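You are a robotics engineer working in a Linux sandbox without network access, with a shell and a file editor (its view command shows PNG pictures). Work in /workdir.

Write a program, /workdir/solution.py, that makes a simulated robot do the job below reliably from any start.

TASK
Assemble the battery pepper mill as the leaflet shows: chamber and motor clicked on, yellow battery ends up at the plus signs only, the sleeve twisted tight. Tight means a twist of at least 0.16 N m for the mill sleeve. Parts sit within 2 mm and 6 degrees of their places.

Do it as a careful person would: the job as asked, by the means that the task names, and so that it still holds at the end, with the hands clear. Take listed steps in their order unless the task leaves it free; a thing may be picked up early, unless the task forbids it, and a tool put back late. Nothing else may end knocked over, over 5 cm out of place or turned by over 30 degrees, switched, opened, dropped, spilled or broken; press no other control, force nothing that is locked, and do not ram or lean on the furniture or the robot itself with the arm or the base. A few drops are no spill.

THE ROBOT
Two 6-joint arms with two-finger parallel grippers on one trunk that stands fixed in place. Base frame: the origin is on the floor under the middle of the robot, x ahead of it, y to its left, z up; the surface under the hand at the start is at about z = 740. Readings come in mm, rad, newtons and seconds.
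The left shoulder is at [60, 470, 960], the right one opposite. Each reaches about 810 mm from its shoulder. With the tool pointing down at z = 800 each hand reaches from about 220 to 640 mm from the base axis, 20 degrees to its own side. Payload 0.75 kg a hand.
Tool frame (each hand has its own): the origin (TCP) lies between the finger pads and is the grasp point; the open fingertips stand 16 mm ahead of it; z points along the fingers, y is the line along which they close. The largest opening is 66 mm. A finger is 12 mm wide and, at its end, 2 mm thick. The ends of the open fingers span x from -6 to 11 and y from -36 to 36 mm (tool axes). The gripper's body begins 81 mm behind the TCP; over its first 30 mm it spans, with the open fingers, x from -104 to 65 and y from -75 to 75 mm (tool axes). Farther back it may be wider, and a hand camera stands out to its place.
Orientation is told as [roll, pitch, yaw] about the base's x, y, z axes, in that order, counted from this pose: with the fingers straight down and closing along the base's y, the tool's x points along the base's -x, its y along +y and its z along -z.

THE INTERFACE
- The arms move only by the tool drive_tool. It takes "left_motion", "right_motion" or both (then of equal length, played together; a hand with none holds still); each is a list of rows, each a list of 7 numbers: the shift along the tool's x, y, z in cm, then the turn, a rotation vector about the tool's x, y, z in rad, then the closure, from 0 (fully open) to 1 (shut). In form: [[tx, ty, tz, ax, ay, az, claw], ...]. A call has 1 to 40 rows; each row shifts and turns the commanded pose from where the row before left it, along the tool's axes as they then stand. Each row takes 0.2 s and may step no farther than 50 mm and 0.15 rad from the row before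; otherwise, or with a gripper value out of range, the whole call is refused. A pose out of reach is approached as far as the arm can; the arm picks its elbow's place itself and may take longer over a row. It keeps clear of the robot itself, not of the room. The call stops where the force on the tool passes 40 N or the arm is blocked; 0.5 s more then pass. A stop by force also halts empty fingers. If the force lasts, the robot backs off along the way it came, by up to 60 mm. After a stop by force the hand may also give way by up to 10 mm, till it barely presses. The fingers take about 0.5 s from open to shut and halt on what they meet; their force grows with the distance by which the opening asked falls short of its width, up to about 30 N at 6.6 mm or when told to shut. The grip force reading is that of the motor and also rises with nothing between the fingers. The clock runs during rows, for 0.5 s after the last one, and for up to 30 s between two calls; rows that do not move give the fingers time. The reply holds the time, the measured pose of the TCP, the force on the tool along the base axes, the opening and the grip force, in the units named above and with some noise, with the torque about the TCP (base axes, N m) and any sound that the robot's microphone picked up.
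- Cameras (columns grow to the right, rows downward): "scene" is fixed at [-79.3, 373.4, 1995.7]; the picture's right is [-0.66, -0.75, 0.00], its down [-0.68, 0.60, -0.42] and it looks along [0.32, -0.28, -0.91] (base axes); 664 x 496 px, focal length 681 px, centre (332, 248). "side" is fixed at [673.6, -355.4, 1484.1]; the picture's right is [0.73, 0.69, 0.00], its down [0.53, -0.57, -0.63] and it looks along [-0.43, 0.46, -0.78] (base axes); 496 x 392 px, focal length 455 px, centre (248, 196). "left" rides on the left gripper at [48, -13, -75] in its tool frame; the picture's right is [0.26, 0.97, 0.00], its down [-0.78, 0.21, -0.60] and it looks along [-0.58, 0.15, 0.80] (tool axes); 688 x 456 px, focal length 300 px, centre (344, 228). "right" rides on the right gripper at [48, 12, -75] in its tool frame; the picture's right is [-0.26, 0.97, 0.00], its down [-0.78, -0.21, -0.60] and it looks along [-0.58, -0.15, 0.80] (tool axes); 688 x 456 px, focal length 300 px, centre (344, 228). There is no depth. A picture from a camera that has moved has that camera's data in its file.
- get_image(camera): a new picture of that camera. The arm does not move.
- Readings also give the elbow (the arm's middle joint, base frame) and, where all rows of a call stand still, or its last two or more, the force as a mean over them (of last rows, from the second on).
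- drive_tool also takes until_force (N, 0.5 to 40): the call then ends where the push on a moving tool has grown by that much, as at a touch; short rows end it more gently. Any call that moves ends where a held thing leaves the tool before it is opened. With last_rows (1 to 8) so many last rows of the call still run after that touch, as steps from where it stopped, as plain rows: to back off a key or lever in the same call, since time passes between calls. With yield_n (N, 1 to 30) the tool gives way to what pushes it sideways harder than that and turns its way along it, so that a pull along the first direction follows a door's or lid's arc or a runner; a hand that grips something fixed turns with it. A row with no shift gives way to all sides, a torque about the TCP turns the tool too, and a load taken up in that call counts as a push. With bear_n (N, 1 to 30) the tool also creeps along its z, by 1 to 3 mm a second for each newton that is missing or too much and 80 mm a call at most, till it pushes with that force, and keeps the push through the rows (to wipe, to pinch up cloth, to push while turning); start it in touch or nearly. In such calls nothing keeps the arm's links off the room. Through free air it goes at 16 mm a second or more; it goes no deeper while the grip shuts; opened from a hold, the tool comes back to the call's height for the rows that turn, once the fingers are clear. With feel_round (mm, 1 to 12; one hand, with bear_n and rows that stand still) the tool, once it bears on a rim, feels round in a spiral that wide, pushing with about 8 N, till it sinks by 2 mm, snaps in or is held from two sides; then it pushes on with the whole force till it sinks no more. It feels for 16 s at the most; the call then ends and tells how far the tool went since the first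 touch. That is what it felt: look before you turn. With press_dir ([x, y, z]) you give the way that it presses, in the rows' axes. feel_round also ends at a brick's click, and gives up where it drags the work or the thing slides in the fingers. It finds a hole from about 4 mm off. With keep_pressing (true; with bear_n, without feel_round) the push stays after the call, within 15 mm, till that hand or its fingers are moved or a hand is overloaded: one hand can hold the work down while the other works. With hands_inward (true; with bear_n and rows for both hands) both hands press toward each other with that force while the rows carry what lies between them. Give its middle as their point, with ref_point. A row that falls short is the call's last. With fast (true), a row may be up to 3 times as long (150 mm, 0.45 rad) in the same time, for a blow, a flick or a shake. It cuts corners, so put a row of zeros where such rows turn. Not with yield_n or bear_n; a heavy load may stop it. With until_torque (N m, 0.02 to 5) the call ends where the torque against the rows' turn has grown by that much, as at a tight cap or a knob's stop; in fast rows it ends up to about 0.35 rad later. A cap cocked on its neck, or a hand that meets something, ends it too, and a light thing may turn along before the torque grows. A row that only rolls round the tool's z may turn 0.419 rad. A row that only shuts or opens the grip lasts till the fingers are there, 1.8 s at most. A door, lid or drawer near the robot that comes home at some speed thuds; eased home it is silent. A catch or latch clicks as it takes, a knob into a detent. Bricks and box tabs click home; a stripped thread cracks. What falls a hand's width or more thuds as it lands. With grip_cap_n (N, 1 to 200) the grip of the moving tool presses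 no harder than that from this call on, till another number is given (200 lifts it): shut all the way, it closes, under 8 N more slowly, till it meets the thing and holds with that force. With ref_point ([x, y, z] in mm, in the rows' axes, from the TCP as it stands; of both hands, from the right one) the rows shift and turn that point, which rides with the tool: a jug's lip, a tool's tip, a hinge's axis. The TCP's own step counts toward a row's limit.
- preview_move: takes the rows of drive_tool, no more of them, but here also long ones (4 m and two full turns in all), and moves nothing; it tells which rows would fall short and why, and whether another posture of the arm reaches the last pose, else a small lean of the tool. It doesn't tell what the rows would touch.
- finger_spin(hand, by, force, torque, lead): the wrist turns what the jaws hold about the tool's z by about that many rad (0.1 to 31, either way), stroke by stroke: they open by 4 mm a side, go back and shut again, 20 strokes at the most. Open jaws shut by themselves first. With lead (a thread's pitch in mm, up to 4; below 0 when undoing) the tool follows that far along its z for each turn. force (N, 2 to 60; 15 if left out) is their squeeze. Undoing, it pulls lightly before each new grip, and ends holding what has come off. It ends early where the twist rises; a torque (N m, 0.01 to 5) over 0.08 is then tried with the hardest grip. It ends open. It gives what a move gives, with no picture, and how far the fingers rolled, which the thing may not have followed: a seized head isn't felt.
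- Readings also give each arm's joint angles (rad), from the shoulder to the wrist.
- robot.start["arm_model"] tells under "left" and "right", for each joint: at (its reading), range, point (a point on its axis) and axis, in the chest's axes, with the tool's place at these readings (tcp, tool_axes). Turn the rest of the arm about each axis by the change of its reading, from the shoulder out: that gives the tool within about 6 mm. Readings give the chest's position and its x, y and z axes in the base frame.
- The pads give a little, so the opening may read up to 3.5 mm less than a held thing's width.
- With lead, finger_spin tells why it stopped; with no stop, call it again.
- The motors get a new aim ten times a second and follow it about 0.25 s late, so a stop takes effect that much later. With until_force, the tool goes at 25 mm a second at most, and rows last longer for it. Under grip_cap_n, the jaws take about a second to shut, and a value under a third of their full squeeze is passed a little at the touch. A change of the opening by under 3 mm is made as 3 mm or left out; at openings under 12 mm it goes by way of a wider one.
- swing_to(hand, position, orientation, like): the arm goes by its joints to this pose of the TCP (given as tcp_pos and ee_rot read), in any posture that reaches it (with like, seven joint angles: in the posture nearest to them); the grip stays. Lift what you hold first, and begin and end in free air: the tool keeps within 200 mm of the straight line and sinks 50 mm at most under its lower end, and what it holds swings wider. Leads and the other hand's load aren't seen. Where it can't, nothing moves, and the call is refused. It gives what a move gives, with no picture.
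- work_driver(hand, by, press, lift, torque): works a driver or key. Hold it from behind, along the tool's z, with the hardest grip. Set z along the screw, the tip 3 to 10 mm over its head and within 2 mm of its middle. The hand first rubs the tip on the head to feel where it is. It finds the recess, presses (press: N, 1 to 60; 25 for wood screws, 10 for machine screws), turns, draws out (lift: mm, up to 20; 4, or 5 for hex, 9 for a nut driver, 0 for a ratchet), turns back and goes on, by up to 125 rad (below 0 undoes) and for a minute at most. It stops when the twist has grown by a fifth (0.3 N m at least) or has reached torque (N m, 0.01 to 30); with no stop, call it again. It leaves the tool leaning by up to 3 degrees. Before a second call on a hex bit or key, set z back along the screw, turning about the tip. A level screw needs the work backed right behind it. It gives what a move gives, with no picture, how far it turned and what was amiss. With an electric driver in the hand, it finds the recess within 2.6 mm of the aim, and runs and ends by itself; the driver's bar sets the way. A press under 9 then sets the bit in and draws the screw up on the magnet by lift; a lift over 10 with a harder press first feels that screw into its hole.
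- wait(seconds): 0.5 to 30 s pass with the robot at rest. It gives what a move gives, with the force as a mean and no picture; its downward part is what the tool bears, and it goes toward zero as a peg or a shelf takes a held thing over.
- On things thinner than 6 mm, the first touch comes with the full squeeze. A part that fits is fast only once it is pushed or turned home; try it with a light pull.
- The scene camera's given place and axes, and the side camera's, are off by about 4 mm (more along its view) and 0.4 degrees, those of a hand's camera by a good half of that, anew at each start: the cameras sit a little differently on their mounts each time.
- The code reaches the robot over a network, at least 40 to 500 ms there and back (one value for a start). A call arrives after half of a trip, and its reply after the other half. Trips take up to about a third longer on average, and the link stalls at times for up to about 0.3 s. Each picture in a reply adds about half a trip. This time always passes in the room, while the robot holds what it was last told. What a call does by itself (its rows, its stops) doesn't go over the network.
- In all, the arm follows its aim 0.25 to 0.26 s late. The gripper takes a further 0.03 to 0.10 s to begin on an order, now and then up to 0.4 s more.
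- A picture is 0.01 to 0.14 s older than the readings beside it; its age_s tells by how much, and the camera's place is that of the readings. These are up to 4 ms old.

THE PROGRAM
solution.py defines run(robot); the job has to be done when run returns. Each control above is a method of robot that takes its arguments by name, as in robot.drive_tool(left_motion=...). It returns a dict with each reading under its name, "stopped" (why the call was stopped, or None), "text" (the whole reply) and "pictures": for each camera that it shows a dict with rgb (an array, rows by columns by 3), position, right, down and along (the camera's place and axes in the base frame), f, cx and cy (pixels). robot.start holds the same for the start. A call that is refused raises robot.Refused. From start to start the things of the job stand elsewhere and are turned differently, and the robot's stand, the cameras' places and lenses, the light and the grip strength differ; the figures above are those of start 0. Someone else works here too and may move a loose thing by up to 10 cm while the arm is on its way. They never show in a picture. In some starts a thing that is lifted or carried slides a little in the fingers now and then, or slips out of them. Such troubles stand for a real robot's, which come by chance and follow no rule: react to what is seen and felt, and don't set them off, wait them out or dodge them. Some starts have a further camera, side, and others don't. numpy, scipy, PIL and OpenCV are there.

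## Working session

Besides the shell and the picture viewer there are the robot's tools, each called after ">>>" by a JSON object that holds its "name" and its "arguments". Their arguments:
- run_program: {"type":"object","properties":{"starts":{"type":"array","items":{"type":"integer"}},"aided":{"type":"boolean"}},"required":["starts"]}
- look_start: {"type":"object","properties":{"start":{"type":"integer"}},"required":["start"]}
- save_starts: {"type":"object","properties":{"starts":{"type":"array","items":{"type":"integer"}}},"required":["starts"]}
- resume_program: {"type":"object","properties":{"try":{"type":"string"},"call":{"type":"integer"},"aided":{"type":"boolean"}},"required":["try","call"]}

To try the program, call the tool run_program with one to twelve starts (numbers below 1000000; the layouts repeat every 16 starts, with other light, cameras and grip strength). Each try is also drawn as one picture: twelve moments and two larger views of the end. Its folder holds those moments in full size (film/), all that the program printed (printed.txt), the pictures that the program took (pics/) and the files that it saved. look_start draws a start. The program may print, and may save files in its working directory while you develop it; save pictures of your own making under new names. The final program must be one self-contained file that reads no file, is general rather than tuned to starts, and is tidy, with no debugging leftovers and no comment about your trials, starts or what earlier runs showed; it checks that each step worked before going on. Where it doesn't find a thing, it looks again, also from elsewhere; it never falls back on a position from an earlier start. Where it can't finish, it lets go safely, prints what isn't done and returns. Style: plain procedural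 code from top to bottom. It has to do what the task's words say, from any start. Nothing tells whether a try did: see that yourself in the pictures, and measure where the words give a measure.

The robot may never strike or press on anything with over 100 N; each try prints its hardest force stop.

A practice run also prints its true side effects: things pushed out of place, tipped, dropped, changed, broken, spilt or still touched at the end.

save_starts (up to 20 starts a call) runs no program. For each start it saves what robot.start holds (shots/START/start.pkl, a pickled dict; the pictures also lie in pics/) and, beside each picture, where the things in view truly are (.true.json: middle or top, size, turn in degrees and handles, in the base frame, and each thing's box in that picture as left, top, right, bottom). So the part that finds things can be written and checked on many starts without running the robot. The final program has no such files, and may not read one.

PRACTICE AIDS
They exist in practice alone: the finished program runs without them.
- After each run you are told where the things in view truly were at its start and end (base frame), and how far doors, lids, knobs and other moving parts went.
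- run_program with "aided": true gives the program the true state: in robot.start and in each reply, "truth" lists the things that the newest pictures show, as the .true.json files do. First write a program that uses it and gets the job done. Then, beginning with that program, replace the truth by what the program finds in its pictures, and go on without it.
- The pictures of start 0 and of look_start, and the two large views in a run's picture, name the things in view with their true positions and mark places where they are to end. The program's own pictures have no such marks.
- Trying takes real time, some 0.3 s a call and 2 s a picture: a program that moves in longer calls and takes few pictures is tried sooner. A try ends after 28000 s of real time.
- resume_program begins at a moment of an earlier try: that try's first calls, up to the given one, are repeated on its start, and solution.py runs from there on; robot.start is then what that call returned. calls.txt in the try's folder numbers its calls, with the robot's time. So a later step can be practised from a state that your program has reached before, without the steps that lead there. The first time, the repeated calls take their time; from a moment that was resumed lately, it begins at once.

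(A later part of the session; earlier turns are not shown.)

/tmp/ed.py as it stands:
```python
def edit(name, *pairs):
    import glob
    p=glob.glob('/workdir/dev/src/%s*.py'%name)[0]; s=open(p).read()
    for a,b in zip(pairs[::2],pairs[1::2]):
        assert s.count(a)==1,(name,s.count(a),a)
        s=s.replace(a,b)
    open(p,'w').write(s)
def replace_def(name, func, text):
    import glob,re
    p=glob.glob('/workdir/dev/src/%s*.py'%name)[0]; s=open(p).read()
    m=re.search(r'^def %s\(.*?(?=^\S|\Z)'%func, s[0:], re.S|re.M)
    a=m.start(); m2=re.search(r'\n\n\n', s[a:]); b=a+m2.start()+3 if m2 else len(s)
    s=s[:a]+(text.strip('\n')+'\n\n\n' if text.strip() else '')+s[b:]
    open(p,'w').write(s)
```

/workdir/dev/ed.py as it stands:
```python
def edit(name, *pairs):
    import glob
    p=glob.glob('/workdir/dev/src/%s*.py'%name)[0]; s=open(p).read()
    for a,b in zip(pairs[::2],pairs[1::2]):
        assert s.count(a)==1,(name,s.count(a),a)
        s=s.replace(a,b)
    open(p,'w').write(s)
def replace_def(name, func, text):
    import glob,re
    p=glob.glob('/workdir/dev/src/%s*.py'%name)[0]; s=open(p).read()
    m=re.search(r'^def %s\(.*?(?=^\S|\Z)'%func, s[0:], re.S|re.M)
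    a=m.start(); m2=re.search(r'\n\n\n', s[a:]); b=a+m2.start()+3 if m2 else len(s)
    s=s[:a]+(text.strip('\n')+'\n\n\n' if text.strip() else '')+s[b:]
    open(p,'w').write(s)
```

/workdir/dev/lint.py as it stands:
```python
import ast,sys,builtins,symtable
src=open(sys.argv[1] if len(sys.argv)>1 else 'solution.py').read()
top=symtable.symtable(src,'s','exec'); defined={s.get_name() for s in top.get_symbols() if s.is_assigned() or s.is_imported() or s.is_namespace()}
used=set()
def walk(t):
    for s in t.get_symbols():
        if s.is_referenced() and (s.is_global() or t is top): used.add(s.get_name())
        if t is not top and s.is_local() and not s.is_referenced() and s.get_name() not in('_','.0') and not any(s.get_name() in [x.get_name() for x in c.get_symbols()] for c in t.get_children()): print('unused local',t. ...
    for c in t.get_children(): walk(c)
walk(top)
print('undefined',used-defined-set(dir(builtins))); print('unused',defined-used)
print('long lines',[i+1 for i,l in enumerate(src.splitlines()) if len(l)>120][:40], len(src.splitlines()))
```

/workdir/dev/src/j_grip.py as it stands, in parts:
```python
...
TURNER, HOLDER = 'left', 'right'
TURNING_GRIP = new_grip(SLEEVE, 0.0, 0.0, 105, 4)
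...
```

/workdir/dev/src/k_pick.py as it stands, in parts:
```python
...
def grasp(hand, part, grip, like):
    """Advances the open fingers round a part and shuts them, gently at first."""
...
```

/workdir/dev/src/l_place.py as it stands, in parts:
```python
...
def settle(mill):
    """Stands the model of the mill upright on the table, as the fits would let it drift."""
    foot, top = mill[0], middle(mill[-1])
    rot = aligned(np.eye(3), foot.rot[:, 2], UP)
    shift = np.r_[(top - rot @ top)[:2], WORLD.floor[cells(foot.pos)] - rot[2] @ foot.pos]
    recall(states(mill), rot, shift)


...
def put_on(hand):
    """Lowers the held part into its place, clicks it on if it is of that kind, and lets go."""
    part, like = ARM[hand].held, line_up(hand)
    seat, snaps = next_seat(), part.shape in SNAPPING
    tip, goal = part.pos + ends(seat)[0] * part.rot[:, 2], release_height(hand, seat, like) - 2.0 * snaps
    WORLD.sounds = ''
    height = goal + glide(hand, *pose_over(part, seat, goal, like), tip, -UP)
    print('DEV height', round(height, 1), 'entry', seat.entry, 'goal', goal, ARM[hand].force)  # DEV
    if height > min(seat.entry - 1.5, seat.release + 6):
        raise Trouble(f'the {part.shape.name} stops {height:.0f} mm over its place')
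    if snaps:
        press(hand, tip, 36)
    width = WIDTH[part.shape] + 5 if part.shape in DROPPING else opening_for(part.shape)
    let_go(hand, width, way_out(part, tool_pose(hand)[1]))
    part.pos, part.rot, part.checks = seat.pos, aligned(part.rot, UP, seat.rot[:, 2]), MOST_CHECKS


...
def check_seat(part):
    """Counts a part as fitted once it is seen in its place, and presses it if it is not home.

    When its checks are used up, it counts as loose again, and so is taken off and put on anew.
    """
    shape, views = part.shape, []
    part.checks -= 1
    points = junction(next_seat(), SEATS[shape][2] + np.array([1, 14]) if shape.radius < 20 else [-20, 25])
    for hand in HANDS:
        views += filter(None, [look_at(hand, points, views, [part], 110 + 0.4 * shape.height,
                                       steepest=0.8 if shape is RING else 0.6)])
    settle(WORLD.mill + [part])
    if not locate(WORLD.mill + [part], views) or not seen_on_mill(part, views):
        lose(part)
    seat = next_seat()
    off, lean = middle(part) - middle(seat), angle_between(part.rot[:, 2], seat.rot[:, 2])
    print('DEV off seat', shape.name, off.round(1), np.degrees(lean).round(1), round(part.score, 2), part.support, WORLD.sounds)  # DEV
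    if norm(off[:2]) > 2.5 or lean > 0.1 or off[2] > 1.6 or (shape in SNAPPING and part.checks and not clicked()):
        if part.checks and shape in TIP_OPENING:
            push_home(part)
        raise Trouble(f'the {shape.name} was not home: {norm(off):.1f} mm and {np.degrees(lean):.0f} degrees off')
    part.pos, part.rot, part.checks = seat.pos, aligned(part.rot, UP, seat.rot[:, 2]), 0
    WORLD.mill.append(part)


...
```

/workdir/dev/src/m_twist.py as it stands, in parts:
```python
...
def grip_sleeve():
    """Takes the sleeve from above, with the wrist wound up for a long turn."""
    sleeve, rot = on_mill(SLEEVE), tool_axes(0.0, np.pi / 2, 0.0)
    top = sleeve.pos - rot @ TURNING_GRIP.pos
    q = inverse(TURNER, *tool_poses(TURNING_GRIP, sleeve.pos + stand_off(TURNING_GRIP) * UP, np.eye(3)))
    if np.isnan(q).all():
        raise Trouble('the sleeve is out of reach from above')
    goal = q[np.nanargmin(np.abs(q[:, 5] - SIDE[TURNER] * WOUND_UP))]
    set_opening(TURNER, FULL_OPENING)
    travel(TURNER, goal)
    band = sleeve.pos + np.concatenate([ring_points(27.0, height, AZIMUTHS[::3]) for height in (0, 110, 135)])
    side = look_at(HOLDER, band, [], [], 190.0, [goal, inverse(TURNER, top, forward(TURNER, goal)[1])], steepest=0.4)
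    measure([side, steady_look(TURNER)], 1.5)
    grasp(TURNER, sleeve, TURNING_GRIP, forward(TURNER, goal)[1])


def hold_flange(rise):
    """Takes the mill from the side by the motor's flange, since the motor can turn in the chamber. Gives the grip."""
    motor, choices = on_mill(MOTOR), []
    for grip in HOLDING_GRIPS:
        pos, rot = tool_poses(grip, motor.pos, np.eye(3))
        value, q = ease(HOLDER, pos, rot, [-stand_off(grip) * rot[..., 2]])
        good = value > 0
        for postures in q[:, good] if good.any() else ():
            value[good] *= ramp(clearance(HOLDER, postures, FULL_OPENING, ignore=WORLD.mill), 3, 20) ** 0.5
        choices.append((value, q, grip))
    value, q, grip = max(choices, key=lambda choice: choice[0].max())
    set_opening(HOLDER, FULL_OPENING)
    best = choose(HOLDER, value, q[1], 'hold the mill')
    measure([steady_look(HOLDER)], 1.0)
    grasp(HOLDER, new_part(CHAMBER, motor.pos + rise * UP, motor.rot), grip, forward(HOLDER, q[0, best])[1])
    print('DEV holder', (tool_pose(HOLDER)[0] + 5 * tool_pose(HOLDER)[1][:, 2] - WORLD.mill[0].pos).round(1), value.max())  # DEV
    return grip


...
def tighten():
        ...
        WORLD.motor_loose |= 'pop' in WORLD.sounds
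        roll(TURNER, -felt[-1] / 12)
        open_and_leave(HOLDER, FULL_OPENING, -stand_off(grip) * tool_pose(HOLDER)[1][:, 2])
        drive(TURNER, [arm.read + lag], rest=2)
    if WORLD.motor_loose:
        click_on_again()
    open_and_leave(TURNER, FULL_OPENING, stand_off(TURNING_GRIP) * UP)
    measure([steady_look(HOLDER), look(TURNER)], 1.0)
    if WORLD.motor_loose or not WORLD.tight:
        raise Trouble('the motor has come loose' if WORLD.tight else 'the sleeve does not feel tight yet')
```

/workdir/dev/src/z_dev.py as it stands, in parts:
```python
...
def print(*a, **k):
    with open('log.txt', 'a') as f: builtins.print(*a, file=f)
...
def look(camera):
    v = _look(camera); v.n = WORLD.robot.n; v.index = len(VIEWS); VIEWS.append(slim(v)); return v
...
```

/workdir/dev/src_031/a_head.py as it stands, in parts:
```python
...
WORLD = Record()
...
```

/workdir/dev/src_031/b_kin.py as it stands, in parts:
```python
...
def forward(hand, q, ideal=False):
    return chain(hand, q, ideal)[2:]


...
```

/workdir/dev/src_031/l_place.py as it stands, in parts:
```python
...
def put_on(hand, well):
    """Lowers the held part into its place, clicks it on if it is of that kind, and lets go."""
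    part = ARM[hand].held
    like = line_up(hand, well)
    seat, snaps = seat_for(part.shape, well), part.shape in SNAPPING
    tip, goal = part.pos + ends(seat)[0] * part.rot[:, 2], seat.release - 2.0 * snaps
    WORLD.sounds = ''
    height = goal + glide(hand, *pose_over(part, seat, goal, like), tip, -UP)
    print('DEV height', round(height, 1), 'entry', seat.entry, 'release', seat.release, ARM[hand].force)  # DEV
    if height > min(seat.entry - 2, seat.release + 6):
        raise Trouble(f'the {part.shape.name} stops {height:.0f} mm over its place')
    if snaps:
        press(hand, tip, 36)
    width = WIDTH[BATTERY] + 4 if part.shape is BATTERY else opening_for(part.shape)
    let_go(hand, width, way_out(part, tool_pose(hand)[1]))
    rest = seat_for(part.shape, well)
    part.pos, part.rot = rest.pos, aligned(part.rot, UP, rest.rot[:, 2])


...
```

```bash
cd /workdir && grep -h "DEV height" runs/03[45]_*/log.txt | awk '{a[$5" "int($7)]=a[$5" "int($7)]" "$3} END{for(k in a) print k":"a[k]}'; grep -h "off seat" runs/03[45]_*/log.txt | sed -E 's/DEV off seat //; s/burr //; s/heard: //g' | sort | awk '{printf "%s; ", $0} END{print ""}' | sed 's/  */ /g' | cut -c1-3500
```

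```text
36 33: 33.0 31.8 32.3 32.5 32.4 33.1 33.1 32.6 32.4 34.5 25.1 31.7 36.2 35.8 34.9 35.4 36.1 35.1 35.4 35.8 36.1
7 -2: 0.8 1.5 0.9 1.9 1.0 0.6 0.6 2.6 1.0 1.6 0.6 1.1 1.1 0.9 1.1 1.0
16 0: 0.6 0.0 0.2 0.4 0.3 0.2 0.0 -0.0 0.1 0.8 0.4 0.3 0.1 0.3
7 0: 0.2 1.5 0.5 1.6 1.4 1.3 0.7 7.3 1.8 0.5 1.3 1.2
16 11: 11.0 10.9 11.4 10.5 9.0 9.1 10.6 11.2 11.3
16 12: 11.7 12.0 12.0
16 13: 12.6 12.5
91 0: 0.4 0.3 0.2 0.3 0.3
36 30: 30.3 50.0 49.8 49.8 49.7 49.7 49.6 49.9 50.1 49.6 28.8 50.0 49.8 50.3 50.0 50.0 50.0 49.8 49.7 49.9 29.1 49.7 50.3 49.9 50.3 50.9 50.4 50.5 50.8 50.3 29.4 50.0 50.0 49.7 50.0 50.2 50.0 50.1 50.0 29.5 50.5 50.2 50.1 50.2 50.3 50.0 50.6 50.7 30.0 30.3 30.1 28.0 30.0 28.9 29.7 29.8 30.2 29.2 30.0 29.2 30.1 29.6 30.4
battery [ 0. 0.2 -0.2] 0.2 0.62 84 ; battery [ 0. -0.3 -0.2] 0.5 0.64 62 ; battery [ 0. -0.5 -0.4] 0.1 0.44 71 ; battery [ 0. -0.6 0.1] 0.4 0.55 87 ; battery [ 0. -0.7 0.4] 0.3 0.57 114 ; battery [ 0.1 -0.5 0. ] 0.5 0.5 69 ; battery [ 0.1 -0.6 -0. ] 0.4 0.53 92 ; battery [ 0.3 -0.3 -0.1] 0.4 0.5 77 ; battery [ 0.4 -0.2 0. ] 0.4 0.41 106 ; battery [ 0.4 -0.3 -0.8] 0.4 0.4 95 ; battery [ 0.5 -0.4 -0.4] 0.5 0.45 68 ; battery [ 0.6 -0.4 -0.3] 0.4 0.53 78 ; battery [-0. 0.3 0.5] 0.6 0.61 115 ; battery [-0. -0.7 0.1] 0.3 0.55 64 ; battery [-0.1 0.2 -0.2] 0.5 0.43 71 ; battery [-0.1 0.6 -0.2] 0.7 0.55 72 ; battery [-0.2 -0.6 0. ] 0.6 0.48 71 ; battery [-0.3 -1.1 0.1] 0.7 0.46 75 ; battery [-0.4 0.3 -0.1] 0.7 0.41 103 ; battery [-0.5 0.1 0.2] 0.3 0.49 103 ; battery [-0.6 0.4 0.6] 0.5 0.59 93 ; battery [-0.6 -0.5 -0.2] 0.6 0.43 73 ; battery [0.1 0.7 0.4] 0.7 0.39 96 ; battery [0.6 0.3 0.4] 0.6 0.47 103 ; battery [0.7 0.3 0.3] 0.6 0.61 111 ; chamber [ 0. -0.1 -0.6] 0.4 0.67 495 snap; chamber [ 0.1 0.1 -0.4] 0.5 0.68 512 snap; chamber [ 0.3 -0.1 -0.9] 0.1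 0.67 497 snap; chamber [ 0.3 -0.6 -0.1] 0.4 0.68 486 snap; chamber [ 0.4 -0.6 -0.3] 1.0 0.67 488 snap; chamber [ 0.4 -0.8 -0.4] 0.4 0.63 435 snap; chamber [ 1.1 -0.2 -0.2] 0.6 0.75 502 snap; chamber [-0. 0.3 -0.4] 0.4 0.68 493 snap; chamber [-0. -0.2 -1. ] 0.6 0.61 458 snap; chamber [-0.2 0.3 -0.5] 0.8 0.68 503 snap; chamber [-0.2 -0.6 -0.6] 1.0 0.68 469 snap; chamber [-0.2 -1. -0.3] 0.2 0.66 418 snap; chamber [-0.4 -0.2 -0.4] 0.6 0.61 476 snap; chamber [-0.4 -0.5 -0.3] 0.5 0.7 511 snap; motor [ 0. 0.1 -0.4] 0.2 0.49 544 snap; motor [ 0. -0.2 -0.2] 0.1 0.47 677 snap; motor [ 0. -0.4 -0.3] 0.3 0.48 589 snap; motor [ 0. -0.4 -0.4] 0.3 0.54 619 snap; motor [ 0.1 0.2 -0.6] 0.1 0.56 593 snap; motor [ 0.2 0.1 -1. ] 0.0 0.5 617 snap; motor [ 0.4 0.3 -0.8] 0.3 0.52 536 snap; motor [-0. 0. -0.6] 0.1 0.48 720 snap; motor [-0. 0.3 -0.3] 0.2 0.53 501 snap; motor [-0.1 0. -0.6] 0.2 0.56 544 snap; motor [-0.1 0.1 -0.5] 0.2 0.6 593 snap; motor [-0.1 0.1 -0.9] 0.3 0.51 650 snap; motor [-0.1 0.7 -0.1] 0.6 0.54 507 snap; ring [ 0.1 0.6 -0. ] 0.4 0.77 129 ; ring [ 0.3 -0.1 -0.2] 0.7 0.68 124 ; ring [ 0.3 -0.4 0.3] 0.4 0.68 130 ; ring [ 0.5 -0. 0.1] 0.3 0.72 129 ; ring [ 0.6 -0.1 0.2] 0.3 0.71 130 ; ring [-0. 0.1 0.1] 0.8 0.71 116 ; ring [-0. -0.2 0.2] 0.5 0.74 128 ; ring [-0.1 0.1 0. ] 0.6 0.73 124 ; ring [-0.2 0.4 0.1] 0.4 0.74 123 ; ring [-0.4 0.1 -0.1] 0.4 0.72 105 ; ring [-0.4 0.5 0.1] 0.4 0.76 129 ; ring [-0.5 -0. -0.1] 0.9 0.74 130 ; ring [0.2 0.7 0.1] 0.7 0.76 128 ; ring [0.4 0.3 0.3] 0.7 0.64 131 ; shaft [ 0.1 -0.2 0.4] 0.3 0.54 206 ; shaft [ 0.1 -0.3 0.5] 0.5 0.5 164 ; shaft [ 0.2 -0.1 -0.1] 0.3 0.58 192 ; shaft [ 0.3 -0.4 0.3] 0.2 0.49 190 ; shaft [ 0.4 -0.5 0.1] 0.1 0.57 187 ; shaft [-0. -0. 0.8] 0.1 0.49 171 ; shaft [-0.1 0.3 0.1] 0.2 0.51 182 ; shaft [-0.3 0.3 0. ] 0.5 0.57 222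 ; shaft [-0.3 0.6 0.4] 0.2 0.5 186 ; shaft [-0.4 0.6 0.4] 0.4 0.47 188 ; shaft [-0.5 0.4 -0. ] 0.4 0.44 186 ; shaft [-0.8 0.3 0.2] 0.1 0.5 192 ; shaft [0.4 0.2 0.2] 0.7 0.54 183 ; shaft [0.6 0.7 0.3] 0.2 0.53 202 ; sleeve [ 0.2 0.1 -0.2] 0.4 0.65 375 ; sleeve [-0.2 0. -1.1] 0.2 0.57 413 ; sleeve [-0.3 -0.2 -1.3] 0.2 0.56 407 ; sleeve [-0.4 0.3 -1.3] 0.5 0.55 396 ; 
```

```bash
cd /workdir && grep -h -A3 "DEV holder" runs/035_*/log.txt runs/031_*/log.txt | grep -E "holder|twist|heard" | cut -c1-170; grep -h "closed chamber" runs/035_start{145,147,153,156}/log.txt; cat dev/e10.py | head -50
```

```text
DEV holder [-0.6  0.5 75. ] 1.0
DEV twist 0.0 [0.   0.17 0.22 0.22 0.2  0.2  0.21 0.15 0.09 0.15 0.16 0.14 0.09 0.17 0.16 0.14 0.18 0.16 0.12 0.12] [-1.5  3.2 17.9] 
DEV holder [ 0.1 -0.  74.5] 1.0
DEV twist 0.01 [ 0.    0.11  0.26  0.23 -0.    0.25  0.46  0.6 ] [ 1.1  0.1 15.2] 
DEV holder [-1.1  2.  75.1] 0.7364649964230753
   #1261 drive_tool {}: heard: pop
DEV twist 0.01 [ 0.    0.04 -0.06  0.01  0.12  0.05  0.08  0.13  0.15  0.21  0.31  0.31  0.42  0.32  0.31  0.31  0.21  0.29  0.19  0.27] [-0.2  2.  12.6] heard: pop
DEV holder [-0.8  0.7 74.9] 1.0
DEV twist 0.0 [0.   0.09 0.13 0.18 0.22 0.05 0.15 0.28 0.3  0.35 0.32 0.3  0.18 0.06 0.12 0.1  0.15 0.3  0.25 0.2 ] [ 4.1 -4.7 19.6] 
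DEV holder [ 0.6 -0.3 74.6] 1.0
DEV twist -0.02 [0.   0.12 0.14 0.07 0.16 0.2  0.27 0.33 0.35 0.51 0.52 0.58] [ 0.  -0.1 18.1] 
DEV closed chamber 47.5 29.8
DEV closed chamber 49.0 29.8
DEV closed chamber 48.8 28.2
DEV closed chamber 47.9 28.0
DEV closed chamber 47.9 31.7
DEV closed chamber 49.0 31.4
DEV closed chamber 48.7 31.5
DEV closed chamber 49.0 30.7
def yaws():
    look('right'); T={t['name']:t for t in WORLD.robot.truth}
    y=[T[k]['yaw'] if k in T else np.nan for k in ('pepper chamber','motor unit','mill sleeve')]
    return 'ch %.0f mo %.0f sl %.0f rel %.0f z '%(*y,(80-y[2]+y[1])%360)+' '.join('%.0f'%T[k]['centre'][2] for k in ('mill foot','pepper chamber','motor unit','mill sleeve') if k in T)
def rep(tag,y=True,h='left'):
    t=twist_felt(h); a=ARM[h]
    print(tag,'%.1f lag %.4f tw %.3f R %.2f'%(np.degrees(2.7-a.read[5]),a.read[5]-a.command[5],t,ARM['right'].moment[2]),tool_pose(h)[0][2].round(1),a.force[2].round(),yaws() if y else '')
@guarded
def run(robot):
    global LOUD; LOUD=0
    restore(robot,BLOB)
    h='left'; a=ARM[h]; way=yielding(h,np.zeros(3))
    def pull():
        print('pull test'); shift_hand(h,5*UP); rep('lifted')
        p,R=tool_pose(h); print(glide(h,p-8*UP,R,np.zeros(3),-UP)); rep('down'); WORLD.sounds=''
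        press(h,np.zeros(3),28); rep('pressed')
    drive(h,[a.command+3*way],rest=2)
    for rise in (0,0.7,-3.5,1.3,-4.5):
        open_and_leave('right',66,-40*tool_pose('right')[1][:,2]); hold_flange(rise); print('RISE',tool_pose('right')[0]-WORLD.mill[0].pos); rep('held')
        if 'pop' in WORLD.sounds: break
        roll(h,0.3); roll(h,-0.03)
        if 'pop' in WORLD.sounds: break
    open_and_leave('right',66,-40*tool_pose('right')[1][:,2]); rep('free'); pause(); checkpoint('popped')
    LOUD=2
    press(h,np.zeros(3),28); rep('pressed')
    pull(); pull()
```

```bash
cd /workdir && cat dev/src/z_dev.py | cut -c1-220; cat dev/h.py dev/full.py
```

```text
# ---------------------------------------------------------------- dev helpers
import pickle, time, base64, zlib
np.set_printoptions(precision=2, suppress=True, linewidth=200)
import builtins, traceback
def print(*a, **k):
    with open('log.txt', 'a') as f: builtins.print(*a, file=f)
class Spy:
    def __init__(self, robot, n=0):
        self.robot = robot; self.start = robot.start; self.Refused = robot.Refused; self.n = n; self.truth = robot.start.get('truth')
    def __getattr__(self, name):
        def call(**kw):
            r = getattr(self.robot, name)(**kw); self.n += 1
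            if name == 'get_image' and r.get('truth'): self.truth = r['truth']
            if name != 'get_image':
                std = ('stops so far', 't:', 'left_', 'right_', 'chest', 'left joints', 'right joints', 'truth')
                extra = [l for l in r['text'].split('\n') if not l.startswith(std)]
                if extra: print('   #%d %s %s: %s' % (self.n, name, {k: v for k, v in kw.items() if 'motion' not in k}, ' | '.join(extra)[:600]))
            return r
        return call
VIEWS = []
def slim(v):
    return Record(**{k: x for k, x in vars(v).items() if k in ('camera','f','centre','pos','rot','given_pos','given_rot','reads','widths','hands','tag','n')}, layers={})
def checkpoint(name):
    w = {k: v for k, v in vars(WORLD).items() if k not in ('robot', 'reply', 'views')}
    dump('ck_' + name, (WORLD.robot.n, ARM, w)); print('CHECKPOINT', name, 'call', WORLD.robot.n, 't', WORLD.reply['t'])
def restore(robot, blob):
    n, arms, w = undump(zlib.decompress(base64.b64decode(blob)))
    ARM.update(arms); vars(WORLD).update(w); vars(WORLD).setdefault('detours',0); WORLD.robot = Spy(robot, n); WORLD.sounds = ''
    take_readings(robot.start if 't' in robot.start else WORLD.robot.wait(seconds=0.5))
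_look = look
def look(camera):
    v = _look(camera); v.n = WORLD.robot.n; v.index = len(VIEWS); VIEWS.append(slim(v)); return v
def dump_views(name='views'):
    dump(name, (ARM, VIEWS))

class Pk(pickle.Pickler):
    def persistent_id(self,o):
        if o is Record: return 'Record'
        if isinstance(o,Record) and hasattr(o,'field'): return 'S'+o.name
class Unpk(pickle.Unpickler):
    def persistent_load(self,k):
        return Record if k=='Record' else {s.name:s for s in (FOOT,RING,SHAFT,CHAMBER,MOTOR,BATTERY,SLEEVE)}[k[1:]]
    def find_class(self,m,n):
        return Record if n=='SimpleNamespace' else super().find_class(m,n)
def dump(name,obj):
    with open(name+'.pkl','wb') as f: Pk(f).dump(obj)
def undump(f):
    import io
    return Unpk(open(f,'rb') if isinstance(f,str) else io.BytesIO(f)).load()
LOUD=True
TRACE=[]
def T(az,dip,roll): return tool_axes(*np.radians([az,dip,roll]))
def snap(c,tag):
    v=look(c); v.tag=tag; print('pic',len(VIEWS)-1,c,tag,v.n); return v
def state(tag=''):
    print('STATE',tag,'t',WORLD.reply['t'],[(p.shape.name,middle(p).round(1).tolist()) for p in WORLD.mill])
def guarded(f):
    def g(robot):
        try: f(robot)
        except Exception: print(traceback.format_exc())
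        dump_views()
    return g
_fit_groups=fit_groups
FITS=[]
def fit_groups(groups,views,*a,**k):
    r=_fit_groups(groups,views,*a,**k)
    if LOUD: FITS.append(([Record(**vars(p)) for g,_ in groups for p in g],[v.index for v in views]))
    return r
_dump_views=dump_views
def dump_views():
    _dump_views(); dump('fits',FITS)
def step_done():
    pause(); WORLD.nstep=getattr(WORLD,'nstep',0)+1; checkpoint('%d'%WORLD.nstep); print('=== mill',len(WORLD.mill),WORLD.mill and WORLD.mill[0].pos.round(1),'cpu %.0f'%time.process_time(),'MB',__import__('resource').getrusage(0).ru_maxrss//1024); dump_views()
_run=run
@guarded
def run(robot):
    global LOUD; LOUD=2
    if 'BLOB' in globals():
        restore(robot,BLOB); work()
    else: _run(Spy(robot))
    builtins.print(left_to_do())
```

```bash
cd /workdir && cat >> dev/src/z_dev.py <<'EOF'
def rel(tag):
    if WORLD.robot.truth:
        T={t['name']:t for t in WORLD.robot.truth}
        if 'motor unit' not in T or 'mill sleeve' not in T: look(HOLDER); T={t['name']:t for t in WORLD.robot.truth}
        print('DEV rel',tag,[(k[-6:],T[k]['yaw'],T[k]['centre'][2]) for k in ('pepper chamber','motor unit','mill sleeve') if k in T], (T['motor unit']['yaw']-T['mill sleeve']['yaw'])%360 if 'motor unit' in T and 'mill sleeve' in T else None)
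EOF
python3 - <<'EOF'
exec(open('/workdir/dev/ed.py').read())
edit('m_', """    grasp(TURNER, sleeve, TURNING_GRIP, forward(TURNER, goal)[1])
""", """    rel('before')  # DEV
    grasp(TURNER, sleeve, TURNING_GRIP, forward(TURNER, goal)[1])
""", """    if WORLD.motor_loose or not WORLD.tight:
""", """    rel('after')  # DEV
    if WORLD.motor_loose or not WORLD.tight:
""", """    print('DEV holder',""", """    rel('held')  # DEV
    print('DEV holder',""")
edit('l_', "min(seat.entry - 1.5, seat.release + 6)", "min(seat.entry - 2, seat.release + 6)")
EOF
python3 dev/build.py dev/full.py; python3 dev/lint.py | tail -3 | cut -c1-100
```

```text
undefined {'BLOB'}
unused {'top', 'T', 'back', 'snap', 'state', 'ledge'}
long lines [508, 725, 834, 927, 1155, 1261, 1707, 1727, 1754, 1898, 1981, 2008, 2048, 2103, 2113, 22
```

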